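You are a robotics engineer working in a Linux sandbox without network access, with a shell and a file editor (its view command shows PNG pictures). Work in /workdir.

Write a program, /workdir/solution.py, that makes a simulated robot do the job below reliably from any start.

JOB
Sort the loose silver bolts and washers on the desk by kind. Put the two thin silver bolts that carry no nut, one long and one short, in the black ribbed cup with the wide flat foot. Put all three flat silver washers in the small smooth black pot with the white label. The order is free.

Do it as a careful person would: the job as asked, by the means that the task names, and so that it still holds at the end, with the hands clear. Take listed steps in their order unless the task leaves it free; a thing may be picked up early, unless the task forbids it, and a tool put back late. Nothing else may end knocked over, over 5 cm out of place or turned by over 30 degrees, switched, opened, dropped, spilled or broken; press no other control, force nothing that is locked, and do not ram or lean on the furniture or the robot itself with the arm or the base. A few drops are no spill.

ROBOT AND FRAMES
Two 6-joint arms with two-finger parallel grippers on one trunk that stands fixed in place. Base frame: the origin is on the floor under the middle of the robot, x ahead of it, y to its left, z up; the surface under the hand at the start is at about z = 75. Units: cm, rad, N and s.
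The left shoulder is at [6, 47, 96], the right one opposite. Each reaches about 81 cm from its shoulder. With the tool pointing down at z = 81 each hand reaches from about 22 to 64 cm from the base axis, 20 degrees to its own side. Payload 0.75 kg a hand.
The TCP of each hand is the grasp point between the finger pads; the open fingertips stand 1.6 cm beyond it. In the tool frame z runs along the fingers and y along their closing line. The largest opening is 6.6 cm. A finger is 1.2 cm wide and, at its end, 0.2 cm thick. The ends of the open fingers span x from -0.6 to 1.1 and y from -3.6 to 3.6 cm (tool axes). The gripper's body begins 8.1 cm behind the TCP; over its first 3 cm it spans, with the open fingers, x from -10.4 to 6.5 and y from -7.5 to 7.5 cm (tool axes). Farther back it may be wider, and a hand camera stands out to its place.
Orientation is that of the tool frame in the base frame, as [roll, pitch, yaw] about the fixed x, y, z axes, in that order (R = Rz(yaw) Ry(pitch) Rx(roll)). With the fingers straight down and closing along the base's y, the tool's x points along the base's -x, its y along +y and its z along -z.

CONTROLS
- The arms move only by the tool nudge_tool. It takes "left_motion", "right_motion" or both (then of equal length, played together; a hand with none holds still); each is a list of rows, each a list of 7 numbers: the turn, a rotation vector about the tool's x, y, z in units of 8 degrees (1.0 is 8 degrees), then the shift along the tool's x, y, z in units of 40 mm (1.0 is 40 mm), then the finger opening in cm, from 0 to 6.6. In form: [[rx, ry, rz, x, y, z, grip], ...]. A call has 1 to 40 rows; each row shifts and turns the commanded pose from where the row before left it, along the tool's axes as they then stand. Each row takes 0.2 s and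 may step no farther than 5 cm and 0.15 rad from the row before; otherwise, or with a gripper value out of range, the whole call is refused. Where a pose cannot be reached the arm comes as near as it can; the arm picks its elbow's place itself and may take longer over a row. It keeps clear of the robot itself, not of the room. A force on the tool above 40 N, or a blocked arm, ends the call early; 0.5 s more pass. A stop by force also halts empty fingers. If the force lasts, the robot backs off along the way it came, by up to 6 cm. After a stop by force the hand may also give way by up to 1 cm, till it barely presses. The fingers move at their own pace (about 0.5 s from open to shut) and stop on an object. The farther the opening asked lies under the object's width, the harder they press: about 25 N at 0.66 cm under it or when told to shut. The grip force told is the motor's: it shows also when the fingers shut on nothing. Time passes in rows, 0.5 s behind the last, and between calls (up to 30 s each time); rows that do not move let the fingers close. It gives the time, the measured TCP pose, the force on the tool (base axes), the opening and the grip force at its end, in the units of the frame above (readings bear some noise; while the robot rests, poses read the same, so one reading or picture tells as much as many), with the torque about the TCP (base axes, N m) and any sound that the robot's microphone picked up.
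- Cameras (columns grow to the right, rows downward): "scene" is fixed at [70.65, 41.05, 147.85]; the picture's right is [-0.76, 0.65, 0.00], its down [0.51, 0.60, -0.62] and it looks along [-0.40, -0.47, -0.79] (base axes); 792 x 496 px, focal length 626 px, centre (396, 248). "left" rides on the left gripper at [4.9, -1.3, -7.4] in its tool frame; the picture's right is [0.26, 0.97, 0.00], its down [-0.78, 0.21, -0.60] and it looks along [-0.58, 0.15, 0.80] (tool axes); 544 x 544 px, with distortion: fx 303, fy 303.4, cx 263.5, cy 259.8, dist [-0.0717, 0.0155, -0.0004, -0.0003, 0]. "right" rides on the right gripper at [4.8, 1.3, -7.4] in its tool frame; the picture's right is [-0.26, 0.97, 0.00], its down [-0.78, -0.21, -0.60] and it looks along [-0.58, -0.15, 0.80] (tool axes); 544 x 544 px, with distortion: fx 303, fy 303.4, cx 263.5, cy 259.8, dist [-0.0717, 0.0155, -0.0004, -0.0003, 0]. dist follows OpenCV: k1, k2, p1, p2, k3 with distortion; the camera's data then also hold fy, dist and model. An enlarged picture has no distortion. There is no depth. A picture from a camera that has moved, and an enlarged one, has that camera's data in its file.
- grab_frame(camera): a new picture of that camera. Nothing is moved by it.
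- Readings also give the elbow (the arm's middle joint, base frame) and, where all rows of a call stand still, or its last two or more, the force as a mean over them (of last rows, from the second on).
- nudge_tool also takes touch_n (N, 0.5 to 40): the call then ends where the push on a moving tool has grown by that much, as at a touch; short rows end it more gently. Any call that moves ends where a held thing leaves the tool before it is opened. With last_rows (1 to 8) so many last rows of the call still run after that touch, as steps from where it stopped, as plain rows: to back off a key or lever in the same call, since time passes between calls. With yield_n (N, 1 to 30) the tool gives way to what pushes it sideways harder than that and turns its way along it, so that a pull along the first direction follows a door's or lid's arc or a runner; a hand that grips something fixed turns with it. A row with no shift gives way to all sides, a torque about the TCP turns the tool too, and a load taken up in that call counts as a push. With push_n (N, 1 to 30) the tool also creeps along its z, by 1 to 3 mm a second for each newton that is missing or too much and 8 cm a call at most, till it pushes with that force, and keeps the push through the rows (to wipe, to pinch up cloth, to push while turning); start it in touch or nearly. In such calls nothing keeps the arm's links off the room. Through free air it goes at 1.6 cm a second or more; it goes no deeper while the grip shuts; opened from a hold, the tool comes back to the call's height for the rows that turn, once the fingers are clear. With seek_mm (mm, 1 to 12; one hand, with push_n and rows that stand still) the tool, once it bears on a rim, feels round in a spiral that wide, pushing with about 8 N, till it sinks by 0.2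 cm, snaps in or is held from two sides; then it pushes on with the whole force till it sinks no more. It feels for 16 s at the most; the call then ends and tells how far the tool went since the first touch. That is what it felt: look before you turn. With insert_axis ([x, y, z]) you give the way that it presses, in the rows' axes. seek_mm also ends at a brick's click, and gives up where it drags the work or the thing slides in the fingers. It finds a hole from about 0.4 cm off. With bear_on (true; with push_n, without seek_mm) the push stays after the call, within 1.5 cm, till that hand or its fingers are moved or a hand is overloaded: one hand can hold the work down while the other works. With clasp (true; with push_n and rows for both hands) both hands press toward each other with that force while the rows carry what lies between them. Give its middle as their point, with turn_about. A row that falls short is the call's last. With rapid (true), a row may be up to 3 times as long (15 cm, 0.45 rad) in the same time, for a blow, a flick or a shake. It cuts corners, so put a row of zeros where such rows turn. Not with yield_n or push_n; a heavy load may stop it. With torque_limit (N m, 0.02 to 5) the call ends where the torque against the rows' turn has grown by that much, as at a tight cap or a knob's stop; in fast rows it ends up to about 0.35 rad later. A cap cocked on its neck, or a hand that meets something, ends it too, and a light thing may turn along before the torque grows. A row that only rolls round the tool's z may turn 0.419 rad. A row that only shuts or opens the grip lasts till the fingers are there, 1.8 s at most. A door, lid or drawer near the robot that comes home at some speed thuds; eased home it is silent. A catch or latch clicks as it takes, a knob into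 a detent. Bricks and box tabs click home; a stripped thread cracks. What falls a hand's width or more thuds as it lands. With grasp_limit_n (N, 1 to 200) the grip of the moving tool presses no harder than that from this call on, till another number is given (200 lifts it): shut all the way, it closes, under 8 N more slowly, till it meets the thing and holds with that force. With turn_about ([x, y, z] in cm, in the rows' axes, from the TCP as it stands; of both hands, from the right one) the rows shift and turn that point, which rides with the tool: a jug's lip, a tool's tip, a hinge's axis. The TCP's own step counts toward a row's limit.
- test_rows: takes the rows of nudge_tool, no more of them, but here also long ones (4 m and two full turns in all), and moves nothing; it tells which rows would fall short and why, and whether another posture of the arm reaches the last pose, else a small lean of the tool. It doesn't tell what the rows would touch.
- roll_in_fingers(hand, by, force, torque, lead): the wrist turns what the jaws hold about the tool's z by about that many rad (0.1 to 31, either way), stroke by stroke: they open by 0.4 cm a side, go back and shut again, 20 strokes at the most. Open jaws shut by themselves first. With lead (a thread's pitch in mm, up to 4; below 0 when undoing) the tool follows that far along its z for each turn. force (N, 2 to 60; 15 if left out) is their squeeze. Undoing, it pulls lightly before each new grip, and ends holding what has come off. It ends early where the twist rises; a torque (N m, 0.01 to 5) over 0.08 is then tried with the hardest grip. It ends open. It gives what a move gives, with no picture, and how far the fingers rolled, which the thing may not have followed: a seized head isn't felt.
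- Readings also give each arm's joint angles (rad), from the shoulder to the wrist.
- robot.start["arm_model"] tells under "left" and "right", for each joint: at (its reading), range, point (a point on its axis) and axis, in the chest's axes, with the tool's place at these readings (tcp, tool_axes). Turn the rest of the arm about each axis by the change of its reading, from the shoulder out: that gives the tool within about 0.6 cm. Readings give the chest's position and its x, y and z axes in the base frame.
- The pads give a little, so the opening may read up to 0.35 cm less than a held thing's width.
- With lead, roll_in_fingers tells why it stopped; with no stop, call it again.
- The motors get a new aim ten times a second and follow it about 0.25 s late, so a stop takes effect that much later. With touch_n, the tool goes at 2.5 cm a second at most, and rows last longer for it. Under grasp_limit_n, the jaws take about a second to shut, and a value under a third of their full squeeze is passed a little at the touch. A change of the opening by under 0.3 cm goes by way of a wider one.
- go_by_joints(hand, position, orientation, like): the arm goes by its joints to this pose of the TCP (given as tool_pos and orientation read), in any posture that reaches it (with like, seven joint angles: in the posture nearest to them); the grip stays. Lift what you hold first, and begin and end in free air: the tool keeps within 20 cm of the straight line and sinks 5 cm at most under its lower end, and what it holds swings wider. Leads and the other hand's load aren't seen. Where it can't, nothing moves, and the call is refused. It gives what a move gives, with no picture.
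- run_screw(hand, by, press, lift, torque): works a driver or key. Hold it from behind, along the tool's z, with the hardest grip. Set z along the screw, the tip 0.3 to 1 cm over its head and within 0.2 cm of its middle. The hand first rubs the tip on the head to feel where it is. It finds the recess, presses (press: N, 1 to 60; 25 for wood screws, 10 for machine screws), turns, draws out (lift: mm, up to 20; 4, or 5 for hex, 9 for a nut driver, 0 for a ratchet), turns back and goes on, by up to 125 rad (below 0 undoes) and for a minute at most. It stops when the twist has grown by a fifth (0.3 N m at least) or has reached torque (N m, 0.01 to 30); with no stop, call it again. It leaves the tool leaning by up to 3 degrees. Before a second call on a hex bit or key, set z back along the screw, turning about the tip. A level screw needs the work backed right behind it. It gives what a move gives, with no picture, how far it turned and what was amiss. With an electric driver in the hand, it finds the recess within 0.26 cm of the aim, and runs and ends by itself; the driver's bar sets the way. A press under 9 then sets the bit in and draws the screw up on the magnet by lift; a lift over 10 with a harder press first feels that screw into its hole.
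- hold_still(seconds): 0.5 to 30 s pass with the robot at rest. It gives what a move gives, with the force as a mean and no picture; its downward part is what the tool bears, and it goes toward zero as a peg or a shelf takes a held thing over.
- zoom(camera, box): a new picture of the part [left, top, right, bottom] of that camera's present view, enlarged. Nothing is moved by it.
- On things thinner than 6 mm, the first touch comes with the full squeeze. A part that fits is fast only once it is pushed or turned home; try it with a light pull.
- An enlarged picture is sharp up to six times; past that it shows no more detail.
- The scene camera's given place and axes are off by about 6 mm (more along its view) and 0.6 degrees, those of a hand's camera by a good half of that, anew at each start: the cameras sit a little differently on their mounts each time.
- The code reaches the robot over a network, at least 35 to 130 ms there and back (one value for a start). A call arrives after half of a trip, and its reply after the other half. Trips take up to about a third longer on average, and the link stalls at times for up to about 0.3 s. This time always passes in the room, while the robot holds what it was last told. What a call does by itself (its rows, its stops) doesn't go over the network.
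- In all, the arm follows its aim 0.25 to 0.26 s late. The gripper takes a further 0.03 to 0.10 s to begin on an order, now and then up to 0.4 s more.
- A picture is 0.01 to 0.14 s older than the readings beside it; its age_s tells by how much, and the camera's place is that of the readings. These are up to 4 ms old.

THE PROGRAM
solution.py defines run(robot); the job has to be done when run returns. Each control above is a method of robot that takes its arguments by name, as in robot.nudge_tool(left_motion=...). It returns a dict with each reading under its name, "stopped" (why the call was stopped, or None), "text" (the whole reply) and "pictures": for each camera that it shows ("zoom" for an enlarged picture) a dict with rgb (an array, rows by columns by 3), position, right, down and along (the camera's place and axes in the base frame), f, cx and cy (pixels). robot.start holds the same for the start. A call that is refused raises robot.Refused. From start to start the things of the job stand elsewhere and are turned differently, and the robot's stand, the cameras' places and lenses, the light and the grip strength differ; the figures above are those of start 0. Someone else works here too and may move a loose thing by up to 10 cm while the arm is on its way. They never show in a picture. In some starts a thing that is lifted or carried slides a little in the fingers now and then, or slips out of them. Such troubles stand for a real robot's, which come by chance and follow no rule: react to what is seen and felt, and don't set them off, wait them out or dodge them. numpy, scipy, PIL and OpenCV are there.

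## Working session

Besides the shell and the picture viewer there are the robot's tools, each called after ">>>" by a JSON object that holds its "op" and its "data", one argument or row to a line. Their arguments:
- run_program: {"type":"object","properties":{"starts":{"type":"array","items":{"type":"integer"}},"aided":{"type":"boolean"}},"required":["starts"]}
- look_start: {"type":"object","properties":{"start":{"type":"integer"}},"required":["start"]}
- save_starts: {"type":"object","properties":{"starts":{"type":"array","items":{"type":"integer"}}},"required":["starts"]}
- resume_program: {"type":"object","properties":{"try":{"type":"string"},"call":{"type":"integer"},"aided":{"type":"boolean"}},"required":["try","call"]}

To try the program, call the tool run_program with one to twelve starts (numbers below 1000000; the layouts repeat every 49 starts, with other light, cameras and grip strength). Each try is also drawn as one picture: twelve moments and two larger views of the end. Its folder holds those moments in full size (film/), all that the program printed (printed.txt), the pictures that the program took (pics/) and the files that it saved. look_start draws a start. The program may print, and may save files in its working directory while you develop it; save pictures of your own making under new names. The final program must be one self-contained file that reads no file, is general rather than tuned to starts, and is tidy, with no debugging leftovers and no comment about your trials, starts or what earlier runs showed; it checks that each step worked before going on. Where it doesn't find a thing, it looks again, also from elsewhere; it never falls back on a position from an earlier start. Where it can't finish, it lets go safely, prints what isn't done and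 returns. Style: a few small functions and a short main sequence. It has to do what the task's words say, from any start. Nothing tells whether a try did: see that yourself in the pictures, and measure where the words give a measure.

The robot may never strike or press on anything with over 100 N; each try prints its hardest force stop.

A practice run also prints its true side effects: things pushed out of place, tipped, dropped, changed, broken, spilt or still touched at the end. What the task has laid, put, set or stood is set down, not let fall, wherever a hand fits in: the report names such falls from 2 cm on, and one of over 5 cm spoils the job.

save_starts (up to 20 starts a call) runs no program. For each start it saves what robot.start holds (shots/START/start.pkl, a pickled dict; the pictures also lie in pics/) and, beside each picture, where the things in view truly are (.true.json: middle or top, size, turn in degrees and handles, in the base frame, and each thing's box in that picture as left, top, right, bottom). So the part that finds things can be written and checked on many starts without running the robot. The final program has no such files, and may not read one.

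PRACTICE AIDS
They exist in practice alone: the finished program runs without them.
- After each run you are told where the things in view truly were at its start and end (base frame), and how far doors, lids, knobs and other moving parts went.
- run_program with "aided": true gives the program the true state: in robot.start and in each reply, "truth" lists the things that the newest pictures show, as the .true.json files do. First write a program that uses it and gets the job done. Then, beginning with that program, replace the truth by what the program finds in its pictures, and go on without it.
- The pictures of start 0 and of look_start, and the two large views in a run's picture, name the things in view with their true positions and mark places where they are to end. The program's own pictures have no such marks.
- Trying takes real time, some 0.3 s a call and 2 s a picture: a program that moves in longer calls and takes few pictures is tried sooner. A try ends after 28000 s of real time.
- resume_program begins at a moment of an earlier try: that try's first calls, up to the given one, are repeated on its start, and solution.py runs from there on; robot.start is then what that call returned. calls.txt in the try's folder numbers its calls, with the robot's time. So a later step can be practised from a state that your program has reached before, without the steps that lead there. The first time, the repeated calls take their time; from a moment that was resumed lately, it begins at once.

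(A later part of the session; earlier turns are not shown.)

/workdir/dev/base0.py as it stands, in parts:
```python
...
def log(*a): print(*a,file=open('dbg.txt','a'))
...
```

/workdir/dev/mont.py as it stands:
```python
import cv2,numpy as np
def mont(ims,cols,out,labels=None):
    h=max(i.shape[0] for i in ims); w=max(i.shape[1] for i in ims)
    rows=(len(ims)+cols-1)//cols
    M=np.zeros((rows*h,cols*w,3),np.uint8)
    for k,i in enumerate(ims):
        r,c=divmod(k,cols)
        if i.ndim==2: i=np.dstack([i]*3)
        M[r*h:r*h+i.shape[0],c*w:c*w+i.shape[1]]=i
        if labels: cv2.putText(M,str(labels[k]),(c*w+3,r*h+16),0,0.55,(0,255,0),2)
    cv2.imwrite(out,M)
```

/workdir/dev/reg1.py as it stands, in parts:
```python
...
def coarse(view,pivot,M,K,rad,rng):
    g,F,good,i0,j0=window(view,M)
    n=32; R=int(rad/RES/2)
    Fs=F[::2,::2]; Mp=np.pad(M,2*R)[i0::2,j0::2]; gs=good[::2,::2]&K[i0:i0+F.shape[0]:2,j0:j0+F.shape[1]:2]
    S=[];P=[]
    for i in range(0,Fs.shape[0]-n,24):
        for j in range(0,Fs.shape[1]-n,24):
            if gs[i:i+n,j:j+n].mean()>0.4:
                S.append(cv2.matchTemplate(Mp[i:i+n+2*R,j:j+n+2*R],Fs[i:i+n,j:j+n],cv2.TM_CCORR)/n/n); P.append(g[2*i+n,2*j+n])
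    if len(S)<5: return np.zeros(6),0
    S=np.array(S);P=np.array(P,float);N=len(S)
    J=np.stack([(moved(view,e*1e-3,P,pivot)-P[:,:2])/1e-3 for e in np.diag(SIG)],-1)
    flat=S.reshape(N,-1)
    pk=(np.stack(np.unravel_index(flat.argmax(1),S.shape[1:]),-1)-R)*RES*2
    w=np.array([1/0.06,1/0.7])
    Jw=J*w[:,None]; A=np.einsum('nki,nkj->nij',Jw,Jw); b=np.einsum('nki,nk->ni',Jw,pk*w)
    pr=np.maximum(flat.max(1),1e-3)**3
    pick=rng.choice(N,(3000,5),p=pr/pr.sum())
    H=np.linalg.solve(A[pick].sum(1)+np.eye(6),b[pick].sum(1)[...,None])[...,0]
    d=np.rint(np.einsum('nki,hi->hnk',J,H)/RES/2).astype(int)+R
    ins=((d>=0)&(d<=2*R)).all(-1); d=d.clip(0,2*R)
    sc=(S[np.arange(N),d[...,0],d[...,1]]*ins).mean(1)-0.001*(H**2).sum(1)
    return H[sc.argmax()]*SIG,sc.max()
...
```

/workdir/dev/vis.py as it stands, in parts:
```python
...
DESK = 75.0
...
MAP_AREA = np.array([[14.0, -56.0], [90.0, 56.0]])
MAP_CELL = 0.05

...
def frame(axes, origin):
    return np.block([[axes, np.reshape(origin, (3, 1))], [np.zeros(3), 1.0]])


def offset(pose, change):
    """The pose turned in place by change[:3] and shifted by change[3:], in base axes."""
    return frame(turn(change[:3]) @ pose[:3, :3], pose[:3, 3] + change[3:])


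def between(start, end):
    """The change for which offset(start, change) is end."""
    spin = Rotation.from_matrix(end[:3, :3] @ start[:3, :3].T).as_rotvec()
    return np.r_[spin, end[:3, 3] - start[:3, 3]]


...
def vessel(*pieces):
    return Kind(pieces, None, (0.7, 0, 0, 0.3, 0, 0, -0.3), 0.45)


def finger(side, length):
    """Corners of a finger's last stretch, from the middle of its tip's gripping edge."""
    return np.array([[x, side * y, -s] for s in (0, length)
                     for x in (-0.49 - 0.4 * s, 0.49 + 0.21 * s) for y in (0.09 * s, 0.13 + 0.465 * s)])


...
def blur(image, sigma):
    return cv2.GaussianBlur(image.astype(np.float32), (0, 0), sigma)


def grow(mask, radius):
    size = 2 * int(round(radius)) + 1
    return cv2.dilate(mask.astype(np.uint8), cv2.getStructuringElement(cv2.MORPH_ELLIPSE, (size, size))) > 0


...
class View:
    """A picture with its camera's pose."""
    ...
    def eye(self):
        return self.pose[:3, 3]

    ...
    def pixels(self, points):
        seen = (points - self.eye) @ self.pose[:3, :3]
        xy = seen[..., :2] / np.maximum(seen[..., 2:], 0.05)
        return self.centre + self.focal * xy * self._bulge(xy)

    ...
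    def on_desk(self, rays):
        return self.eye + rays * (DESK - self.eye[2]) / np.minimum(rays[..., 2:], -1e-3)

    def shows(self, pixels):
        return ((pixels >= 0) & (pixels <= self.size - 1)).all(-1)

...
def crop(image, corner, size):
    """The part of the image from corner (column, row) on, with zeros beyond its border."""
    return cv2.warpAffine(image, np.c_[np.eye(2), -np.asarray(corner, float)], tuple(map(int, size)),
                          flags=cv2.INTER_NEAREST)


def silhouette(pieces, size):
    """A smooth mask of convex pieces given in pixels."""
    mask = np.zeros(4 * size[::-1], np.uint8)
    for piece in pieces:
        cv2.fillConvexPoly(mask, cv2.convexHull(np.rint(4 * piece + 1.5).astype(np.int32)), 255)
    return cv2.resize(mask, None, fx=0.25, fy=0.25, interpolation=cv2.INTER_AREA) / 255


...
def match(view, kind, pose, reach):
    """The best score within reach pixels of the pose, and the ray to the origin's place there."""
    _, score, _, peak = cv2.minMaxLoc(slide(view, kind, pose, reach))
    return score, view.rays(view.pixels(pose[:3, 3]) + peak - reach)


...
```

View /workdir/dev/a.png

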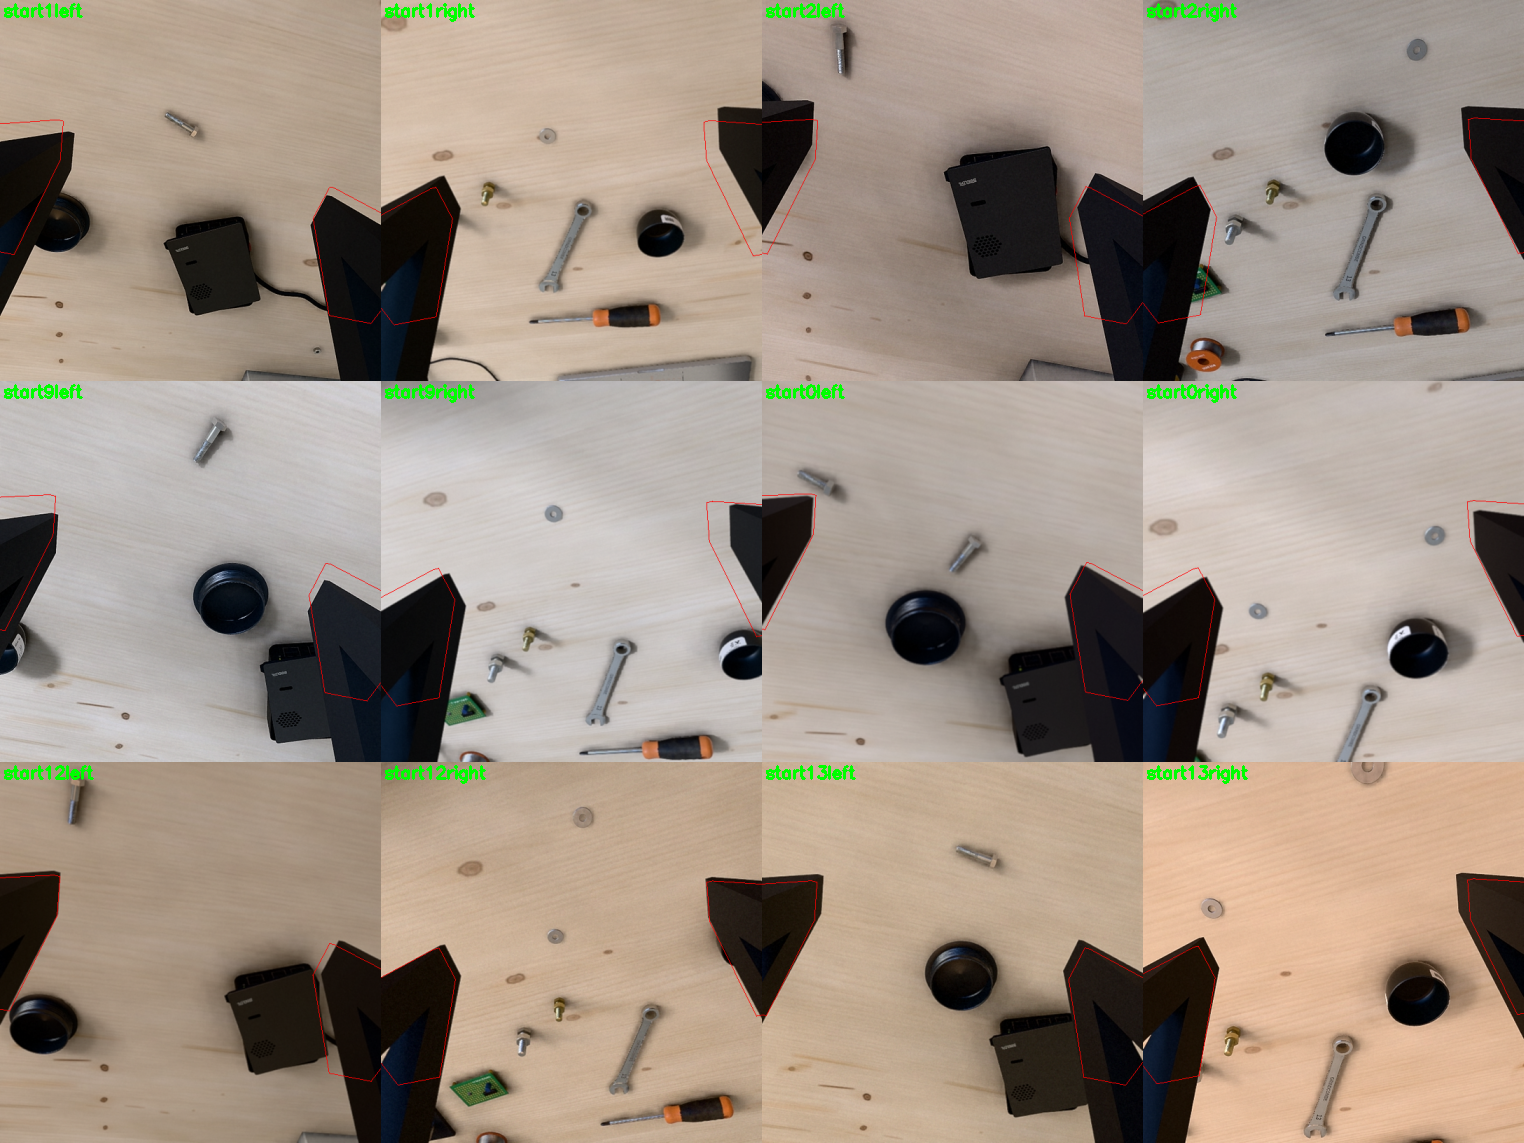

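```bash
cd /workdir; python3 - <<'E'
import json
d=json.load(open('shots/0/pics/000_scene.true.json'))
T=d if isinstance(d,list) else d.get('things',d)
for t in T: print({k:v for k,v in t.items() if k!='box'})
E
cat > dev/dis0.py <<'E'
import sys,pickle,glob
from vis import *
from mont import mont
ims=[];lab=[]
for run in sorted(glob.glob('runs/00[34]*')):
    L=pickle.load(open(f'{run}/log.pkl','rb')); T=L[2]['truth']
    for nm in('big silver bolt','yellow bolt'):
        t=next((t for t in T if t['name']==nm),None)
        if t is None: continue
        for e in L:
            if e['tag']=='tile':
                v=View(e['pic']); c=v.pixels(np.array(t['centre']))
                if v.shows(c): ims.append(crop(v.rgb,(c-80).astype(int),[160,160])[...,::-1].astype(np.uint8)); lab.append(run[14:])
mont(ims,8,'dev/a.png',lab)
E
python3 dev/dis0.py
```

```text
{'name': 'long six-millimetre bolt', 'centre': [48.3, 20.4, 75.4], 'size': [3.4, 1.2, 1.0], 'yaw': -21.0, 'tilt': 4, 'foot_top_z': [74.8, 76.0]}
{'name': 'ribbed end cap', 'centre': [55.7, 18.9, 76.2], 'size': [7.1, 7.1, 2.4], 'yaw': 1.0, 'tilt': 0, 'foot_top_z': [75.0, 77.4]}
{'name': 'short six-millimetre bolt', 'centre': [45.1, 8.9, 75.4], 'size': [2.4, 1.2, 1.0], 'yaw': -104.0, 'tilt': 6, 'foot_top_z': [74.8, 76.0]}
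{'name': 'eight-millimetre washer', 'centre': [45.1, 1.3, 75.1], 'size': [2.4, 2.4, 0.2], 'yaw': 113.0, 'tilt': 0, 'foot_top_z': [75.0, 75.2]}
{'name': 'small black pot', 'centre': [54.8, -7.6, 76.7], 'size': [5.7, 5.5, 3.5], 'yaw': -94.0, 'tilt': 0, 'foot_top_z': [75.0, 78.5]}
{'name': 'six-millimetre washer', 'centre': [44.4, -4.2, 75.1], 'size': [1.8, 1.8, 0.2], 'yaw': 124.0, 'tilt': 0, 'foot_top_z': [75.0, 75.2]}
{'name': 'six-millimetre washer', 'centre': [48.1, -22.2, 75.1], 'size': [1.8, 1.8, 0.2], 'yaw': 108.0, 'tilt': 0, 'foot_top_z': [75.0, 75.2]}
{'name': 'vented controller lid', 'centre': [60.9, 32.8, 78.4], 'size': [8.4, 12.2, 0.4], 'yaw': -61.0, 'tilt': 0, 'foot_top_z': [78.2, 78.6]}
{'name': 'black controller box', 'centre': [61.6, 33.1, 76.6], 'size': [8.0, 11.8, 3.2], 'yaw': -69.0, 'tilt': 0, 'foot_top_z': [75.0, 78.2]}
{'name': 'yellow bolt', 'centre': [56.5, -24.0, 76.8], 'size': [1.5, 1.3, 3.5], 'yaw': -78.0, 'tilt': 0, 'foot_top_z': [75.0, 78.5]}
{'name': 'yellow nut', 'centre': [56.5, -24.0, 76.4], 'size': [1.5, 1.3, 0.6], 'yaw': -78.0, 'tilt': 0, 'foot_top_z': [76.0, 76.7]}
{'name': 'big silver bolt', 'centre': [60.0, -30.0, 77.1], 'size': [2.0, 1.7, 4.1], 'yaw': -78.0, 'tilt': 0, 'foot_top_z': [75.0, 79.1]}
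{'name': 'big silver nut', 'centre': [60.0, -30.0, 76.5], 'size': [2.0, 1.7, 0.8], 'yaw': -78.0, 'tilt': 0, 'foot_top_z': [76.1, 76.9]}
{'name': 'medium spanner', 'centre': [68.0, -17.0, 75.4], 'size': [17.4, 3.0, 0.9], 'yaw': -28.0, 'tilt': 1, 'foot_top_z': [74.8, 75.9], 'handles': [[68.0, -17.1, 75.4]]}
```

View /workdir/dev/a.png

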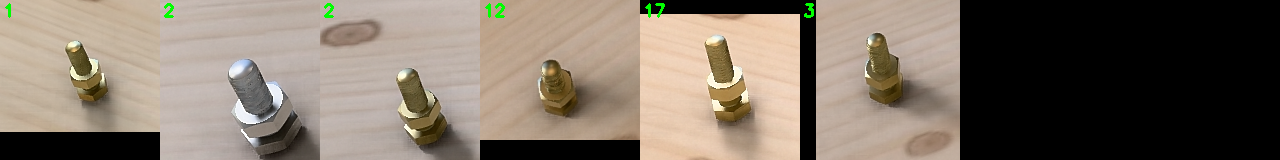

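```bash
cd /workdir; mkdir -p src; cp dev/vis.py src/p1.py
cat > src/p2.py <<'E'


# ---------------------------------------------------------------- where a hand truly is

def fingers(opening, length):
    """The corners of both fingers, from the point between their tips."""
    return [finger(side, length) + [0, side * opening / 2, 0] for side in (-1, 1)]


class HandView(View):
    """A hand camera's picture; tip is the pose of the point between the fingertips."""

    def __init__(self, picture, tip, mount, opening):
        super().__init__(picture, mount)
        self.hidden = grow(silhouette([self.pixels(f) for f in fingers(opening, 5)], self.size) > 0, 4)
        self.mount = mount
        self.put(tip)

    def put(self, tip):
        self.tip, self.pose = tip, tip @ self.mount

    def displaced(self, points, change):
        """Where desk points truly lie if the hand is off by this change, in units of SPREAD."""
        pose = offset(self.tip, change * SPREAD) @ self.mount
        rays = (points - self.eye) @ (self.pose[:3, :3] @ pose[:3, :3].T)
        return pose[:2, 3] + rays[:, :2] * (DESK - pose[2, 3]) / rays[:, 2:]


def measure_mount(picture, mount, opening):
    """The camera's true pose on the hand, from the fingertips in its picture; None if unclear."""
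    tips = [np.array([0, side * opening / 2, 0]) for side in (-1, 1)]
    shapes = [vessel(finger(side, 2.5)) for side in (-1, 1)]
    view = View(picture, mount)
    for reach in (45, 8):
        scores, rays = zip(*(match(view, shape, frame(np.eye(3), tip), reach) for shape, tip in zip(shapes, tips)))
        across = [np.eye(3) - np.outer(ray, ray) / (ray @ ray) for ray in rays]
        view.pose = frame(mount[:3, :3], np.linalg.solve(sum(across), across[0] @ tips[0] + across[1] @ tips[1]))
    return view.pose, scores


def wood_grain(view):
    """The grain in a view, laid out in map cells: first cell, desk points, grain, valid cells."""
    far = np.sqrt(view.focal[0] * max(view.eye[2] - DESK, 1) / 7)
    border = view.on_desk(view.rays(np.array(list(product((0, 0.5, 1), repeat=2))) * view.size))[:, :2]
    border = border.clip(view.eye[:2] - far, view.eye[:2] + far).clip(*MAP_AREA)
    first, last = ((np.array([border.min(0), border.max(0)]) - MAP_AREA[0]) / MAP_CELL).astype(int)
    cells = np.moveaxis(np.mgrid[first[0]:last[0] + 1, first[1]:last[1] + 1], 0, -1)
    points = np.insert(MAP_AREA[0] + cells * MAP_CELL, 2, DESK, axis=-1)
    pixels = view.pixels(points).astype(np.float32)
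    log = np.log(view.rgb + 5) @ np.float32([0.2, 0.3, 0.5])
    light = cv2.remap(log, pixels, None, cv2.INTER_LINEAR, borderMode=cv2.BORDER_REPLICATE)
    seen = view.shows(pixels) & (np.linalg.norm(points - view.eye, axis=-1) < far)
    edges = np.abs(blur(light, 1) - blur(light, 2.5)) > 0.025
    valid = ~grow(~seen | edges | (light < np.percentile(log, 90) - 0.9), 6)
    grain = (cv2.GaussianBlur(light, (0, 0), sigmaX=2.0, sigmaY=1.1) - blur(light, 4)) * valid
    strength = np.sqrt(blur(grain ** 2, 10) / (blur(valid, 10) + 1e-3) + 0.002 ** 2)
    return first, points, grain / strength, valid


class DeskMap:
    """The desk's wood grain as seen from straight above."""

    def __init__(self):
        shape = (np.ptp(MAP_AREA, axis=0) / MAP_CELL).astype(int) + 2
        self.grain, self.known = np.zeros(shape, np.float32), np.zeros(shape, np.uint8)

    def add(self, view):
        first, _, grain, valid = wood_grain(view)
        window = tuple(slice(start, start + size) for start, size in zip(first, grain.shape))
        new = valid & (self.known[window] == 0)
        self.grain[window][new], self.known[window][new] = grain[new], 1

    def locate(self, view):
        """Move a hand's view to where its grain agrees with the map; False if it does nowhere."""
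        guess = view.tip
        for yaw in (0, -0.07, 0.07):
            view.put(offset(guess, np.array([0, 0, yaw, 0, 0, 0])))
            self._vote(view, 4.0)
            self._vote(view, 2.0)
            view.quality = self._polish(view)
            if view.quality > 0.45:
                return True
        view.put(guess)
        return False

    def _shared(self, view):
        first, points, grain, valid = wood_grain(view)
        return first, points, grain, valid & (crop(self.known, first[::-1], grain.shape[::-1]) > 0)

    def _vote(self, view, reach, size=32):
        """Slide patches of the view over the map and take the pose that suits most of them."""
        first, *layers = self._shared(view)
        points, grain, valid = (layer[::2, ::2] for layer in layers)
        reach = int(reach / MAP_CELL / 2)
        under = crop(self.grain, first[::-1] - 2 * reach, 2 * np.add(grain.shape[::-1], 2 * reach))[::2, ::2]
        corners = [(i, j) for i, j in product(*(range(0, extent - size, 24) for extent in grain.shape))
                   if valid[i:i + size, j:j + size].mean() > 0.4]
        if len(corners) < 5:
            return
        wide = size + 2 * reach
        scores = np.array([cv2.matchTemplate(under[i:i + wide, j:j + wide], grain[i:i + size, j:j + size],
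                                             cv2.TM_CCORR) for i, j in corners]) / size ** 2
        peaks = np.array([np.unravel_index(score.argmax(), score.shape) for score in scores]) - reach
        middles = points[tuple(np.transpose(corners) + size // 2)]
        effect = np.stack([view.displaced(middles, 0.01 * unit) - middles[:, :2] for unit in np.eye(6)], -1)
        effect /= 0.01 * 2 * MAP_CELL
        trusted = effect * [[2.8], [0.02]]  # a peak is sharp across the grain and vague along it
        odds = np.maximum(scores.max((1, 2)), 1e-3) ** 3
        drawn = np.random.default_rng(0).choice(len(corners), (3000, 5), p=odds / odds.sum())
        changes = np.linalg.solve(np.einsum("nki,nkj->nij", trusted, effect)[drawn].sum(1) + np.eye(6),
                                  np.einsum("nki,nk->ni", trusted, peaks)[drawn].sum(1)[..., None])[..., 0]
        shifts = (np.rint(np.einsum("nki,hi->khn", effect, changes)).astype(int) + reach).clip(0, 2 * reach)
        votes = scores[np.arange(len(corners)), shifts[0], shifts[1]].mean(1) - 0.001 * (changes ** 2).sum(1)
        view.put(offset(view.tip, changes[votes.argmax()] * SPREAD))

    def _polish(self, view):
        """Refine the view's pose on all of its grain, and tell how well that then correlates."""
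        _, points, grain, valid = self._shared(view)
        points, grain = points[valid][::7], grain[valid][::7]
        if len(grain) < 1000:
            return 0.0

        def mapped(change):
            spots = view.displaced(points, change[:6])
            spots += 0.02 * (spots - view.tip[:2, 3]) @ [[0, change[6]], change[6:]]  # the map's own skew
            return map_coordinates(self.grain, ((spots - MAP_AREA[0]) / MAP_CELL).T, order=1, output=float)

        change = least_squares(lambda x: np.r_[mapped(x - 10) - grain, 3 * (x - 10)], np.full(8, 10.0),
                               diff_step=1e-3, max_nfev=25, ftol=1e-5).x - 10
        quality = np.corrcoef(mapped(change), grain)[0, 1]
        view.put(offset(view.tip, change[:6] * SPREAD))
        view.area = len(grain) * 7 * MAP_CELL ** 2
        return quality
E
sed -i 's/^MAP_CELL = 0.05/MAP_CELL = 0.05\nSPREAD = np.array([0.05, 0.05, 0.05, 1.0, 1.0, 0.7])  # usual error of a read pose: turn, then shift/' src/p1.py
cat src/p1.py src/p2.py > dev/sol.py
cat > dev/ev2.py <<'E'
import sys,pickle,glob,time
from sol import *
from mont import mont
np.set_printoptions(precision=2,suppress=True,linewidth=200)
TIP=frame(np.eye(3),[0.36,0,1.6])
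ims=[];lab=[]
for run in sorted(glob.glob('runs/00[34]*')):
    L=pickle.load(open(f'{run}/log.pkl','rb'))
    for e in L[:2]:
        T=frame(e['R'],e['p'])@TIP
        nom=np.linalg.inv(T)@View(e['pic']).pose
        m,sc=measure_mount(e['pic'],nom,6.59)
        print(run,e['cam'],np.array(sc),m[:3,3]-nom[:3,3],end='  ')
        for z in [z for z in L if z['tag'].startswith('lowz') and z['cam']==e['cam']][:2]:
            m2,sc=measure_mount(z['pic'],nom,z['r'][e['cam']+'_grip_width']); print(m2[:3,3]-m[:3,3],end=' ')
        print()
        v=View(e['pic'],m); im=v.rgb[...,::-1].astype(np.uint8).copy()
        for P in fingers(6.59,2.5):
            cv2.polylines(im,[cv2.convexHull(np.int32(v.pixels(P)*16))],True,(0,0,255),1,shift=4)
        for s in(-1,1):
            ims.append(crop(im,(v.pixels(np.array([0,s*3.3,0]))-60).astype(int),[120,140]));lab.append(run[14:]+e['cam'][0])
mont(ims,12,'dev/a.png',lab)
E
python3 dev/ev2.py
```

```text
runs/003_start1 left [0.46 0.47] [ 0.36 -0.2  -0.25]  [ 0.04 -0.01 -0.08] [ 0.04 -0.02 -0.07] 
runs/003_start1 right [0.5  0.33] [-0.25 -0.31  0.04]  [ 0.03 -0.01  0.01] [ 0.02 -0.01  0.04] 
runs/003_start2 left [0.35 0.39] [-0.52  0.05  0.26]  [ 0.01 -0.01  0.04] [0.01 0.   0.06] 
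runs/003_start2 right [0.42 0.43] [-0.27  0.11 -0.05]  [ 0.01 -0.01  0.05] [ 0.01 -0.02  0.07] 
runs/003_start9 left [0.39 0.4 ] [ 0.36 -0.12  0.16]  [ 0.02  0.02 -0.01] [ 0.02  0.02 -0.01] 
runs/003_start9 right [0.48 0.24] [-0.01 -0.36  0.45]  [ 0.03 -0.02  0.01] [ 0.02 -0.03  0.05] 
runs/004_start0 left [0.39 0.43] [0.07 0.07 0.06]  [0.   0.03 0.07] [0.01 0.02 0.03] 
runs/004_start0 right [0.52 0.4 ] [ 0.23 -0.1   0.12]  [ 0.01 -0.02  0.05] [ 0.03  0.   -0.03] 
runs/004_start12 left [0.42 0.33] [-0.26 -0.06  0.34]  [ 0.05  0.   -0.02] [ 0.03 -0.01 -0.01] 
runs/004_start12 right [0.51 0.41] [ 0.01 -0.04 -0.2 ]  [ 0.02 -0.   -0.01] [ 0.02 -0.   -0.01] 
runs/004_start13 left [0.46 0.45] [ 0.02 -0.01 -0.45]  [ 0.02  0.   -0.03] [ 0.04  0.   -0.04] 
runs/004_start13 right [0.5  0.49] [ 0.06  0.1  -0.59]  [ 0.01 -0.01 -0.  ] [ 0.03 -0.01 -0.01] 
runs/004_start14 left [0.44 0.5 ] [ 0.24 -0.05  0.07]  [0.02 0.01 0.01] [ 0.03  0.   -0.02] 
runs/004_start14 right [0.5 0.3] [ 0.06 -0.27  0.15]  [ 0.03 -0.01 -0.  ] [ 0.03 -0.   -0.04] 
runs/004_start17 left [0.48 0.49] [ 0.5  -0.04 -0.14]  [-0.01  0.    0.01] [0.01 0.   0.04] 
runs/004_start17 right [0.52 0.42] [ 0.29 -0.17 -0.26]  [ 0.02 -0.01 -0.03] [ 0.01 -0.01  0.01] 
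runs/004_start3 left [0.38 0.42] [-0.26 -0.25  0.08]  [0.02 0.01 0.01] [-0.    0.01  0.07] 
runs/004_start3 right [0.39 0.29] [-0.84 -0.11  0.6 ]  [ 0.01 -0.02  0.  ] [ 0.01 -0.02  0.  ] 
runs/004_start7 left [0.41 0.43] [ 0.16 -0.28  0.15]  [ 0.01  0.   -0.  ] [ 0.04 -0.01 -0.09] 
runs/004_start7 right [0.43 0.42] [-0.11  0.18 -0.08]  [0.02 0.   0.  ] [0.02 0.   0.  ] 
runs/004_start8 left [0.24 0.56] [ 0.97 -0.32 -1.65]  [-0.9   0.8   1.96] [-0.9   0.81  1.95] 
runs/004_start8 right [0.45 0.26] [-0.51 -0.23  0.24]  [ 0.03 -0.02  0.01] [ 0.02 -0.01  0.05] 
```

View /workdir/dev/a.png

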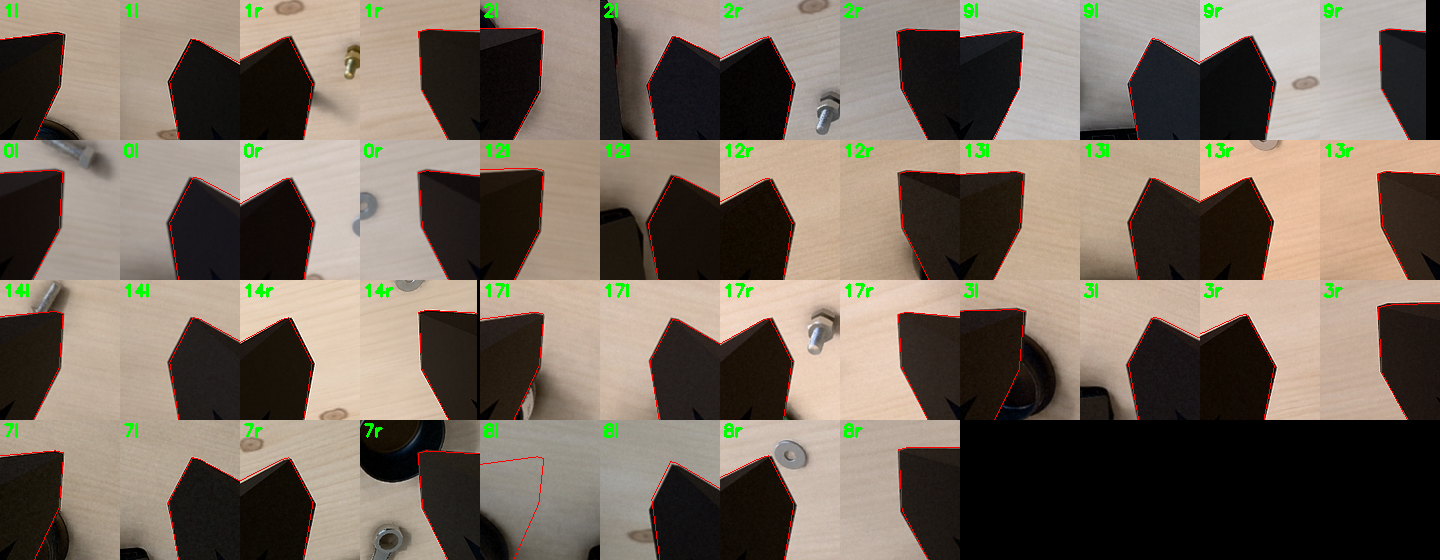

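```bash
cd /workdir; cat > dev/ev3.py <<'E'
import sys,pickle,glob,time
from sol import *
from mont import mont
np.set_printoptions(precision=2,suppress=True,linewidth=200)
TIP=frame(np.eye(3),[0.36,0,1.6])
for run in sys.argv[1:]:
    L=pickle.load(open(f'runs/{run}/log.pkl','rb'))
    D=DeskMap(); t=time.time()
    for e in L:
        if e['tag']=='tile': D.add(View(e['pic']))
    print(run,'%.1f'%(time.time()-t))
    M={};out=[]
    for cam in('left','right'):
        z=[z for z in L if z['tag'].startswith('lowz') and z['cam']==cam][0]
        T=frame(z['R'],z['p'])@TIP
        nom=np.linalg.inv(T)@View(z['pic']).pose
        M[cam],sc=measure_mount(z['pic'],nom,z['r'][cam+'_grip_width'])
    for e in L:
        if e['tag'].split()[0] in('h10','low'):
            t=time.time(); T=frame(e['R'],e['p'])@TIP
            v=HandView(e['pic'],T,M[e['cam']],e['r'][e['cam']+'_grip_width']); v.area=0
            ok=D.locate(v); c=between(T,v.tip)
            print(e['tag'][:16].ljust(16),ok,'q %.2f A %3d'%(v.quality,v.area),np.degrees(c[:3]),c[3:],'%.1fs'%(time.time()-t))
            out.append((e['tag'],e['pic'],v.tip,v.mount,e['r'][e['cam']+'_grip_width'],ok,e['truth']))
    pickle.dump(out,open(f'runs/{run}/views.pkl','wb'))
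E
(python3 dev/ev3.py 003_start1 003_start2 003_start9 004_start0 004_start12 > dev/r1.txt 2>&1 &  python3 dev/ev3.py 004_start13 004_start14 004_start17 004_start3 004_start7 004_start8 > dev/r2.txt 2>&1; wait); head -45 dev/r1.txt; cat dev/r1.txt dev/r2.txt | awk '/ q /{for(i=1;i<=NF;i++) if($i=="q") print $(i+1)}' | sort -n | head -12 | tr '\n' ' '; grep -h False dev/r?.txt
```

```text
003_start1 2.1
h10 eight-millim True q 0.84 A 388 [ 0.47 -4.76  6.34] [-0.94  1.25  0.12] 3.6s
low eight-millim True q 0.84 A 232 [ 0.56 -4.4   7.04] [-1.02  1.26  0.05] 2.9s
h10 six-millimet True q 0.59 A 328 [-0.53 -0.33  7.65] [-0.52  1.32  1.15] 3.7s
low six-millimet True q 0.83 A 191 [ 0.74 -3.78  7.91] [-1.14  1.04  0.14] 5.5s
h10 six-millimet True q 0.87 A 377 [-1.71 -4.39  6.77] [-0.59  0.43  0.23] 7.0s
low six-millimet True q 0.87 A 194 [-1.54 -3.99  7.36] [-0.68  0.48  0.21] 4.0s
h10 small black  True q 0.89 A 249 [-3.49 -5.49  5.26] [-0.81  0.89  0.6 ] 1.5s
low small black  True q 0.48 A 192 [-2.16 -2.14  6.48] [-0.5   0.61  0.51] 1.7s
h10 long six-mil True q 0.85 A 428 [ 1.86  1.57 -1.82] [-0.22  0.87  0.18] 6.1s
low long six-mil True q 0.86 A 244 [ 1.94  1.38 -2.22] [-0.31  0.77  0.16] 1.1s
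h10 short six-mi True q 0.89 A 331 [ 2.14  0.82 -2.22] [-0.11  0.99  0.29] 2.4s
low short six-mi True q 0.89 A 211 [ 2.1   0.84 -2.53] [-0.2   0.88  0.23] 1.1s
h10 ribbed end c True q 0.88 A 280 [ 2.72  1.05 -1.38] [-0.32  0.66  0.05] 2.6s
low ribbed end c True q 0.88 A 202 [ 2.6   0.98 -1.24] [-0.37  0.69  0.05] 2.8s
003_start2 1.1
h10 eight-millim True q 0.81 A 287 [-0.57 -0.6   0.2 ] [ 1.85  0.53 -0.24] 2.1s
low eight-millim True q 0.82 A 159 [-0.59 -0.93  0.3 ] [ 1.78  0.48 -0.24] 1.0s
h10 six-millimet True q 0.55 A 377 [-2.08  1.19  0.38] [ 2.01  0.76 -0.11] 2.9s
low six-millimet True q 0.81 A 220 [-0.71 -1.22  0.34] [ 1.53  0.5  -0.32] 1.8s
h10 six-millimet True q 0.84 A 306 [-1.04 -0.82  0.53] [ 1.46  0.69 -0.27] 2.5s
low six-millimet True q 0.82 A 172 [-0.6  -0.98  0.69] [ 1.39  0.58 -0.21] 0.9s
h10 small black  True q 0.84 A 240 [-0.93 -0.6   0.53] [ 1.29  0.69 -0.21] 2.5s
low small black  True q 0.85 A 172 [-0.93 -0.58  0.42] [ 1.23  0.7  -0.16] 2.3s
h10 long six-mil True q 0.76 A 378 [-0.63 -0.19  0.83] [ 1.27  0.09 -0.14] 2.4s
low long six-mil True q 0.77 A 206 [-0.51 -0.15  0.86] [ 1.26 -0.   -0.02] 2.3s
h10 short six-mi True q 0.83 A 205 [-0.84  0.14  0.97] [ 1.48  0.07 -0.06] 2.2s
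low short six-mi True q 0.78 A 121 [-0.82  0.14  0.93] [1.45 0.02 0.03] 0.8s
h10 ribbed end c True q 0.82 A 216 [-0.36  0.19  0.95] [ 1.12  0.   -0.05] 2.3s
low ribbed end c True q 0.80 A 131 [-0.43  0.04  0.81] [ 1.07 -0.03 -0.02] 2.8s
003_start9 2.2
h10 eight-millim True q 0.77 A 373 [-4.83 -0.44 -0.62] [ 1.93 -1.47  0.36] 2.6s
low eight-millim True q 0.76 A 214 [-4.59 -0.57  0.05] [ 1.78 -1.41  0.26] 1.3s
h10 six-millimet True q 0.79 A 327 [-4.71  0.53 -0.01] [ 1.99 -1.42  0.28] 2.7s
low six-millimet True q 0.71 A 189 [-4.3   0.46  0.57] [ 1.79 -1.31  0.21] 2.0s
h10 six-millimet True q 0.83 A 389 [-4.46  1.58 -0.09] [ 1.49 -1.06  0.21] 2.9s
low six-millimet True q 0.82 A 233 [-4.19  1.64  0.43] [ 1.39 -0.94  0.21] 2.8s
h10 small black  True q 0.83 A 199 [-3.44  1.98 -1.04] [ 1.04 -0.42 -0.48] 1.2s
low small black  True q 0.81 A 139 [-3.81  2.41 -0.44] [ 0.97 -0.41 -0.37] 1.5s
h10 long six-mil True q 0.74 A 469 [-1.68  0.07  2.72] [ 0.53 -0.34  0.19] 2.7s
low long six-mil True q 0.72 A 238 [-1.68  0.25  2.98] [ 0.56 -0.31  0.26] 1.7s
h10 short six-mi True q 0.74 A 360 [-1.29  0.63  2.4 ] [ 0.51 -0.4   0.21] 1.9s
low short six-mi True q 0.72 A 224 [-1.28  0.76  2.97] [ 0.59 -0.34  0.23] 2.1s
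h10 ribbed end c True q 0.61 A 280 [-1.68 -0.13  2.46] [0.53 0.01 0.2 ] 1.9s
low ribbed end c True q 0.60 A 185 [-1.89 -0.23  2.46] [0.51 0.03 0.17] 1.6s
0.21 0.48 0.54 0.55 0.58 0.58 0.59 0.60 0.61 0.62 0.64 0.66 low ribbed end c False q 0.21 A  39 [0. 0. 0.] [0. 0. 0.] 2.8s
```

```bash
cd /workdir; python3 - <<'E'
s=open('src/p2.py').read()
i=s.index('    def locate(self, view):')
s=s[:i]+'''    def locate(self, view):
        """Move a hand's view to where its grain agrees with the map; False if it does nowhere."""
        guess, best, yaws = view.tip, (0.0, view.tip), [-0.07, 0.07]
        view.rounds = []
        while True:
            first, points, grain, valid = wood_grain(view)
            valid &= crop(self.known, first[::-1], grain.shape[::-1]) > 0
            change = self._vote(view, first, points[::2, ::2], grain[::2, ::2], valid[::2, ::2])
            change, quality = self._polish(view, change, points[valid], grain[valid])
            view.rounds.append(round(quality, 2))
            better = quality > best[0] + 0.01
            best = max(best, (quality, offset(view.tip, change * SPREAD)), key=lambda fit: fit[0])
            if better:
                view.put(best[1])
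            elif yaws and best[0] < 0.65:
                view.put(offset(guess, np.array([0, 0, yaws.pop(), 0, 0, 0])))
            else:
                view.quality = best[0]
                view.put(best[1] if best[0] > 0.45 else guess)
                return best[0] > 0.45

    def _vote(self, view, first, points, grain, valid, size=32, reach=32):
        """Slide patches of the view over the map; the change of pose that suits most of them."""
        corners = [(i, j) for i, j in product(*(range(0, extent - size, 24) for extent in grain.shape))
                   if valid[i:i + size, j:j + size].mean() > 0.4]
        if len(corners) < 5:
            return np.zeros(6)
        under = crop(self.grain, first[::-1] - 2 * reach, 2 * np.add(grain.shape[::-1], 2 * reach))[::2, ::2]
        wide = size + 2 * reach
        scores = np.array([cv2.matchTemplate(under[i:i + wide, j:j + wide], grain[i:i + size, j:j + size],
                                             cv2.TM_CCORR) for i, j in corners]) / size ** 2
        peaks = np.array([np.unravel_index(score.argmax(), score.shape) for score in scores]) - reach
        middles = points[tuple(np.transpose(corners) + size // 2)]
        effect = np.stack([view.displaced(middles, 0.01 * unit) - middles[:, :2] for unit in np.eye(6)], -1)
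        effect /= 0.01 * 2 * MAP_CELL
        trusted = effect * [[2.8], [0.1]]  # a peak is sharp across the grain and vague along it
        odds = np.maximum(scores.max((1, 2)), 1e-3) ** 3
        drawn = np.random.default_rng(0).choice(len(corners), (3000, 5), p=odds / odds.sum())
        changes = np.linalg.solve(np.einsum("nki,nkj->nij", trusted, effect)[drawn].sum(1) + np.eye(6),
                                  np.einsum("nki,nk->ni", trusted, peaks)[drawn].sum(1)[..., None])[..., 0]
        shifts = (np.rint(np.einsum("nki,hi->khn", effect, changes)).astype(int) + reach).clip(0, 2 * reach)
        votes = scores[np.arange(len(corners)), shifts[0], shifts[1]].mean(1) - 0.001 * (changes ** 2).sum(1)
        return changes[votes.argmax()]

    def _polish(self, view, change, points, grain):
        """The change of pose refined on all of the grain, and how well that then correlates."""
        view.area = len(grain) * MAP_CELL ** 2
        if len(grain) * MAP_CELL ** 2 < 30:
            return change, 0.0
        points, grain = points[::len(grain) // 9000], grain[::len(grain) // 9000]

        def mapped(change):
            spots = view.displaced(points, change[:6])
            spots += 0.02 * (spots - view.tip[:2, 3]) @ [[0, change[6]], change[6:]]  # the map's own skew
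            return map_coordinates(self.grain, ((spots - MAP_AREA[0]) / MAP_CELL).T, order=1, output=float)

        change = least_squares(lambda x: np.r_[mapped(x - 10) - grain, 3 * (x[6:] - 10)], np.r_[change, 0, 0] + 10,
                               diff_step=1e-3, max_nfev=20, ftol=1e-5).x - 10
        return change[:6], np.corrcoef(mapped(change), grain)[0, 1]
'''
open('src/p2.py','w').write(s)
E
cat src/p1.py src/p2.py > dev/sol.py
sed -i "s/'%.1fs'%(time.time()-t))$/'%.1fs'%(time.time()-t),*v.rounds)/" dev/ev3.py
export OMP_NUM_THREADS=1 OPENBLAS_NUM_THREADS=1
(python3 dev/ev3.py 003_start1 003_start2 003_start9 004_start0 004_start12 > dev/r1.txt 2>&1 &  python3 dev/ev3.py 004_start13 004_start14 004_start17 004_start3 004_start7 004_start8 > dev/r2.txt 2>&1; wait); head -20 dev/r1.txt; grep -h "q 0.[0-6]" dev/r?.txt
```

```text
003_start1 1.4
h10 eight-millim True q 0.83 A 394 [ 0.23 -4.42  6.34] [-0.88  1.24  0.19] 3.2s 0.61 0.53 0.79 0.81 0.82 0.83
low eight-millim True q 0.85 A 222 [ 0.55 -4.47  6.9 ] [-1.02  1.28  0.04] 0.9s 0.78 0.85 0.85
h10 six-millimet True q 0.85 A 325 [ 0.46 -3.94  7.31] [-0.93  0.99  0.23] 1.1s 0.8 0.85 0.85
low six-millimet True q 0.84 A 189 [ 0.72 -3.96  7.73] [-1.13  1.08  0.1 ] 2.2s 0.14 0.18 0.47 0.46 0.83 0.84
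h10 six-millimet True q 0.81 A 386 [-2.16 -3.33  7.19] [-0.43  0.47  0.44] 3.2s 0.13 0.0 0.7 0.81 0.56
low six-millimet True q 0.88 A 196 [-1.55 -4.2   7.37] [-0.68  0.51  0.17] 1.9s 0.12 0.05 0.83 0.88 0.88
h10 small black  False q 0.37 A 246 [0. 0. 0.] [0. 0. 0.] 2.6s 0.13 0.37 0.01 0.29 0.27
low small black  True q 0.89 A 197 [-3.44 -4.91  6.16] [-0.82  0.81  0.62] 1.3s 0.83 0.89 0.89
h10 long six-mil True q 0.88 A 443 [ 1.98  1.4  -1.95] [-0.26  0.84  0.19] 2.5s 0.05 0.61 0.87 0.88
low long six-mil True q 0.86 A 245 [ 1.96  1.4  -2.21] [-0.31  0.74  0.16] 1.5s 0.84 0.86 0.86
h10 short six-mi True q 0.88 A 332 [ 2.11  0.99 -2.08] [-0.08  0.97  0.31] 2.5s 0.84 0.88 0.88
low short six-mi True q 0.89 A 211 [ 2.12  0.85 -2.41] [-0.2   0.86  0.23] 1.6s 0.86 0.89 0.89
h10 ribbed end c True q 0.88 A 279 [ 2.74  1.27 -1.41] [-0.28  0.65  0.06] 1.0s 0.87 0.88
low ribbed end c True q 0.88 A 200 [ 2.68  1.   -1.41] [-0.37  0.65  0.05] 0.9s 0.87 0.88
003_start2 0.8
h10 eight-millim True q 0.77 A 293 [-0.93  0.03 -0.03] [ 1.92  0.66 -0.06] 1.4s 0.34 0.77 0.76
low eight-millim True q 0.82 A 161 [-0.55 -0.98  0.31] [ 1.79  0.5  -0.27] 1.3s 0.81 0.82
h10 six-millimet True q 0.77 A 396 [-1.35 -0.41  0.48] [ 1.73  0.66 -0.29] 2.2s 0.2 0.77 0.38
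low six-millimet True q 0.81 A 225 [-0.71 -1.22  0.36] [ 1.53  0.49 -0.32] 1.2s 0.79 0.81 0.81
h10 small black  False q 0.37 A 246 [0. 0. 0.] [0. 0. 0.] 2.6s 0.13 0.37 0.01 0.29 0.27
low short six-mi True q 0.69 A 134 [-0.88  5.54  2.94] [ 1.58 -0.62  1.01] 1.4s 0.69 0.6
h10 ribbed end c True q 0.61 A 272 [-1.57  0.09  2.61] [0.58 0.04 0.24] 2.0s 0.58 0.6 0.61 0.58 0.59
low ribbed end c True q 0.59 A 179 [-1.84  0.25  2.58] [0.57 0.03 0.25] 2.3s 0.56 0.59 0.57 0.55 0.47
h10 six-millimet True q 0.69 A 362 [ 0.77 -1.49 -0.97] [-0.19  0.12  0.09] 0.9s 0.68 0.69
h10 short six-mi True q 0.69 A 329 [ 2.45  1.39 -4.35] [ 0.54 -0.33  0.62] 1.1s 0.69 0.55
h10 ribbed end c True q 0.67 A 250 [-1.18  2.31 -0.2 ] [ 0.89 -2.12 -0.16] 1.5s 0.09 0.66 0.67
low ribbed end c False q 0.00 A  23 [0. 0. 0.] [0. 0. 0.] 0.3s 0.0 0.0 0.0
h10 six-millimet True q 0.66 A 418 [-1.31  0.73 -0.03] [0.09 0.01 0.21] 1.4s 0.66 0.53
h10 ribbed end c True q 0.67 A 216 [-2.18  2.36  2.53] [-0.39 -1.2   0.22] 1.5s 0.62 0.65 0.67 0.67
h10 ribbed end c True q 0.49 A 303 [-2.76  2.98  4.95] [-0.84 -0.11  1.19] 3.0s 0.49 0.27 0.31 -0.01
low ribbed end c True q 0.62 A 182 [-3.09  0.85  6.54] [-1.44 -0.37  0.95] 2.4s 0.62 0.36 0.31 0.04
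low eight-millim True q 0.68 A 151 [ 2.34 -0.78 -1.53] [-0.22  1.17 -0.03] 1.6s 0.65 0.67 0.68
h10 six-millimet True q 0.68 A 332 [ 1.6  -0.63 -1.41] [ 0.37  1.08 -0.  ] 1.9s 0.61 0.68 0.68
h10 long six-mil True q 0.57 A 399 [-1.54  3.3   3.16] [0.11 0.7  0.04] 3.6s 0.15 0.57 0.57 0.56 -0.06
low long six-mil True q 0.57 A 219 [-1.45  3.05  3.2 ] [0.11 0.8  0.11] 3.1s 0.08 0.56 0.57 0.57 0.53 0.06
h10 short six-mi True q 0.57 A 376 [-1.29  3.93  2.92] [0.24 0.81 0.16] 3.4s 0.53 0.57 0.56 0.56 0.08
low short six-mi True q 0.63 A 219 [-0.81  3.54  3.2 ] [0.22 0.84 0.2 ] 1.7s 0.62 0.63 0.62 0.09
h10 ribbed end c True q 0.68 A 307 [-0.87  4.    1.96] [0.39 0.6  0.13] 1.3s 0.66 0.68 0.68
low ribbed end c True q 0.67 A 211 [-1.14  3.79  1.99] [0.36 0.71 0.13] 1.4s 0.64 0.67 0.65
```

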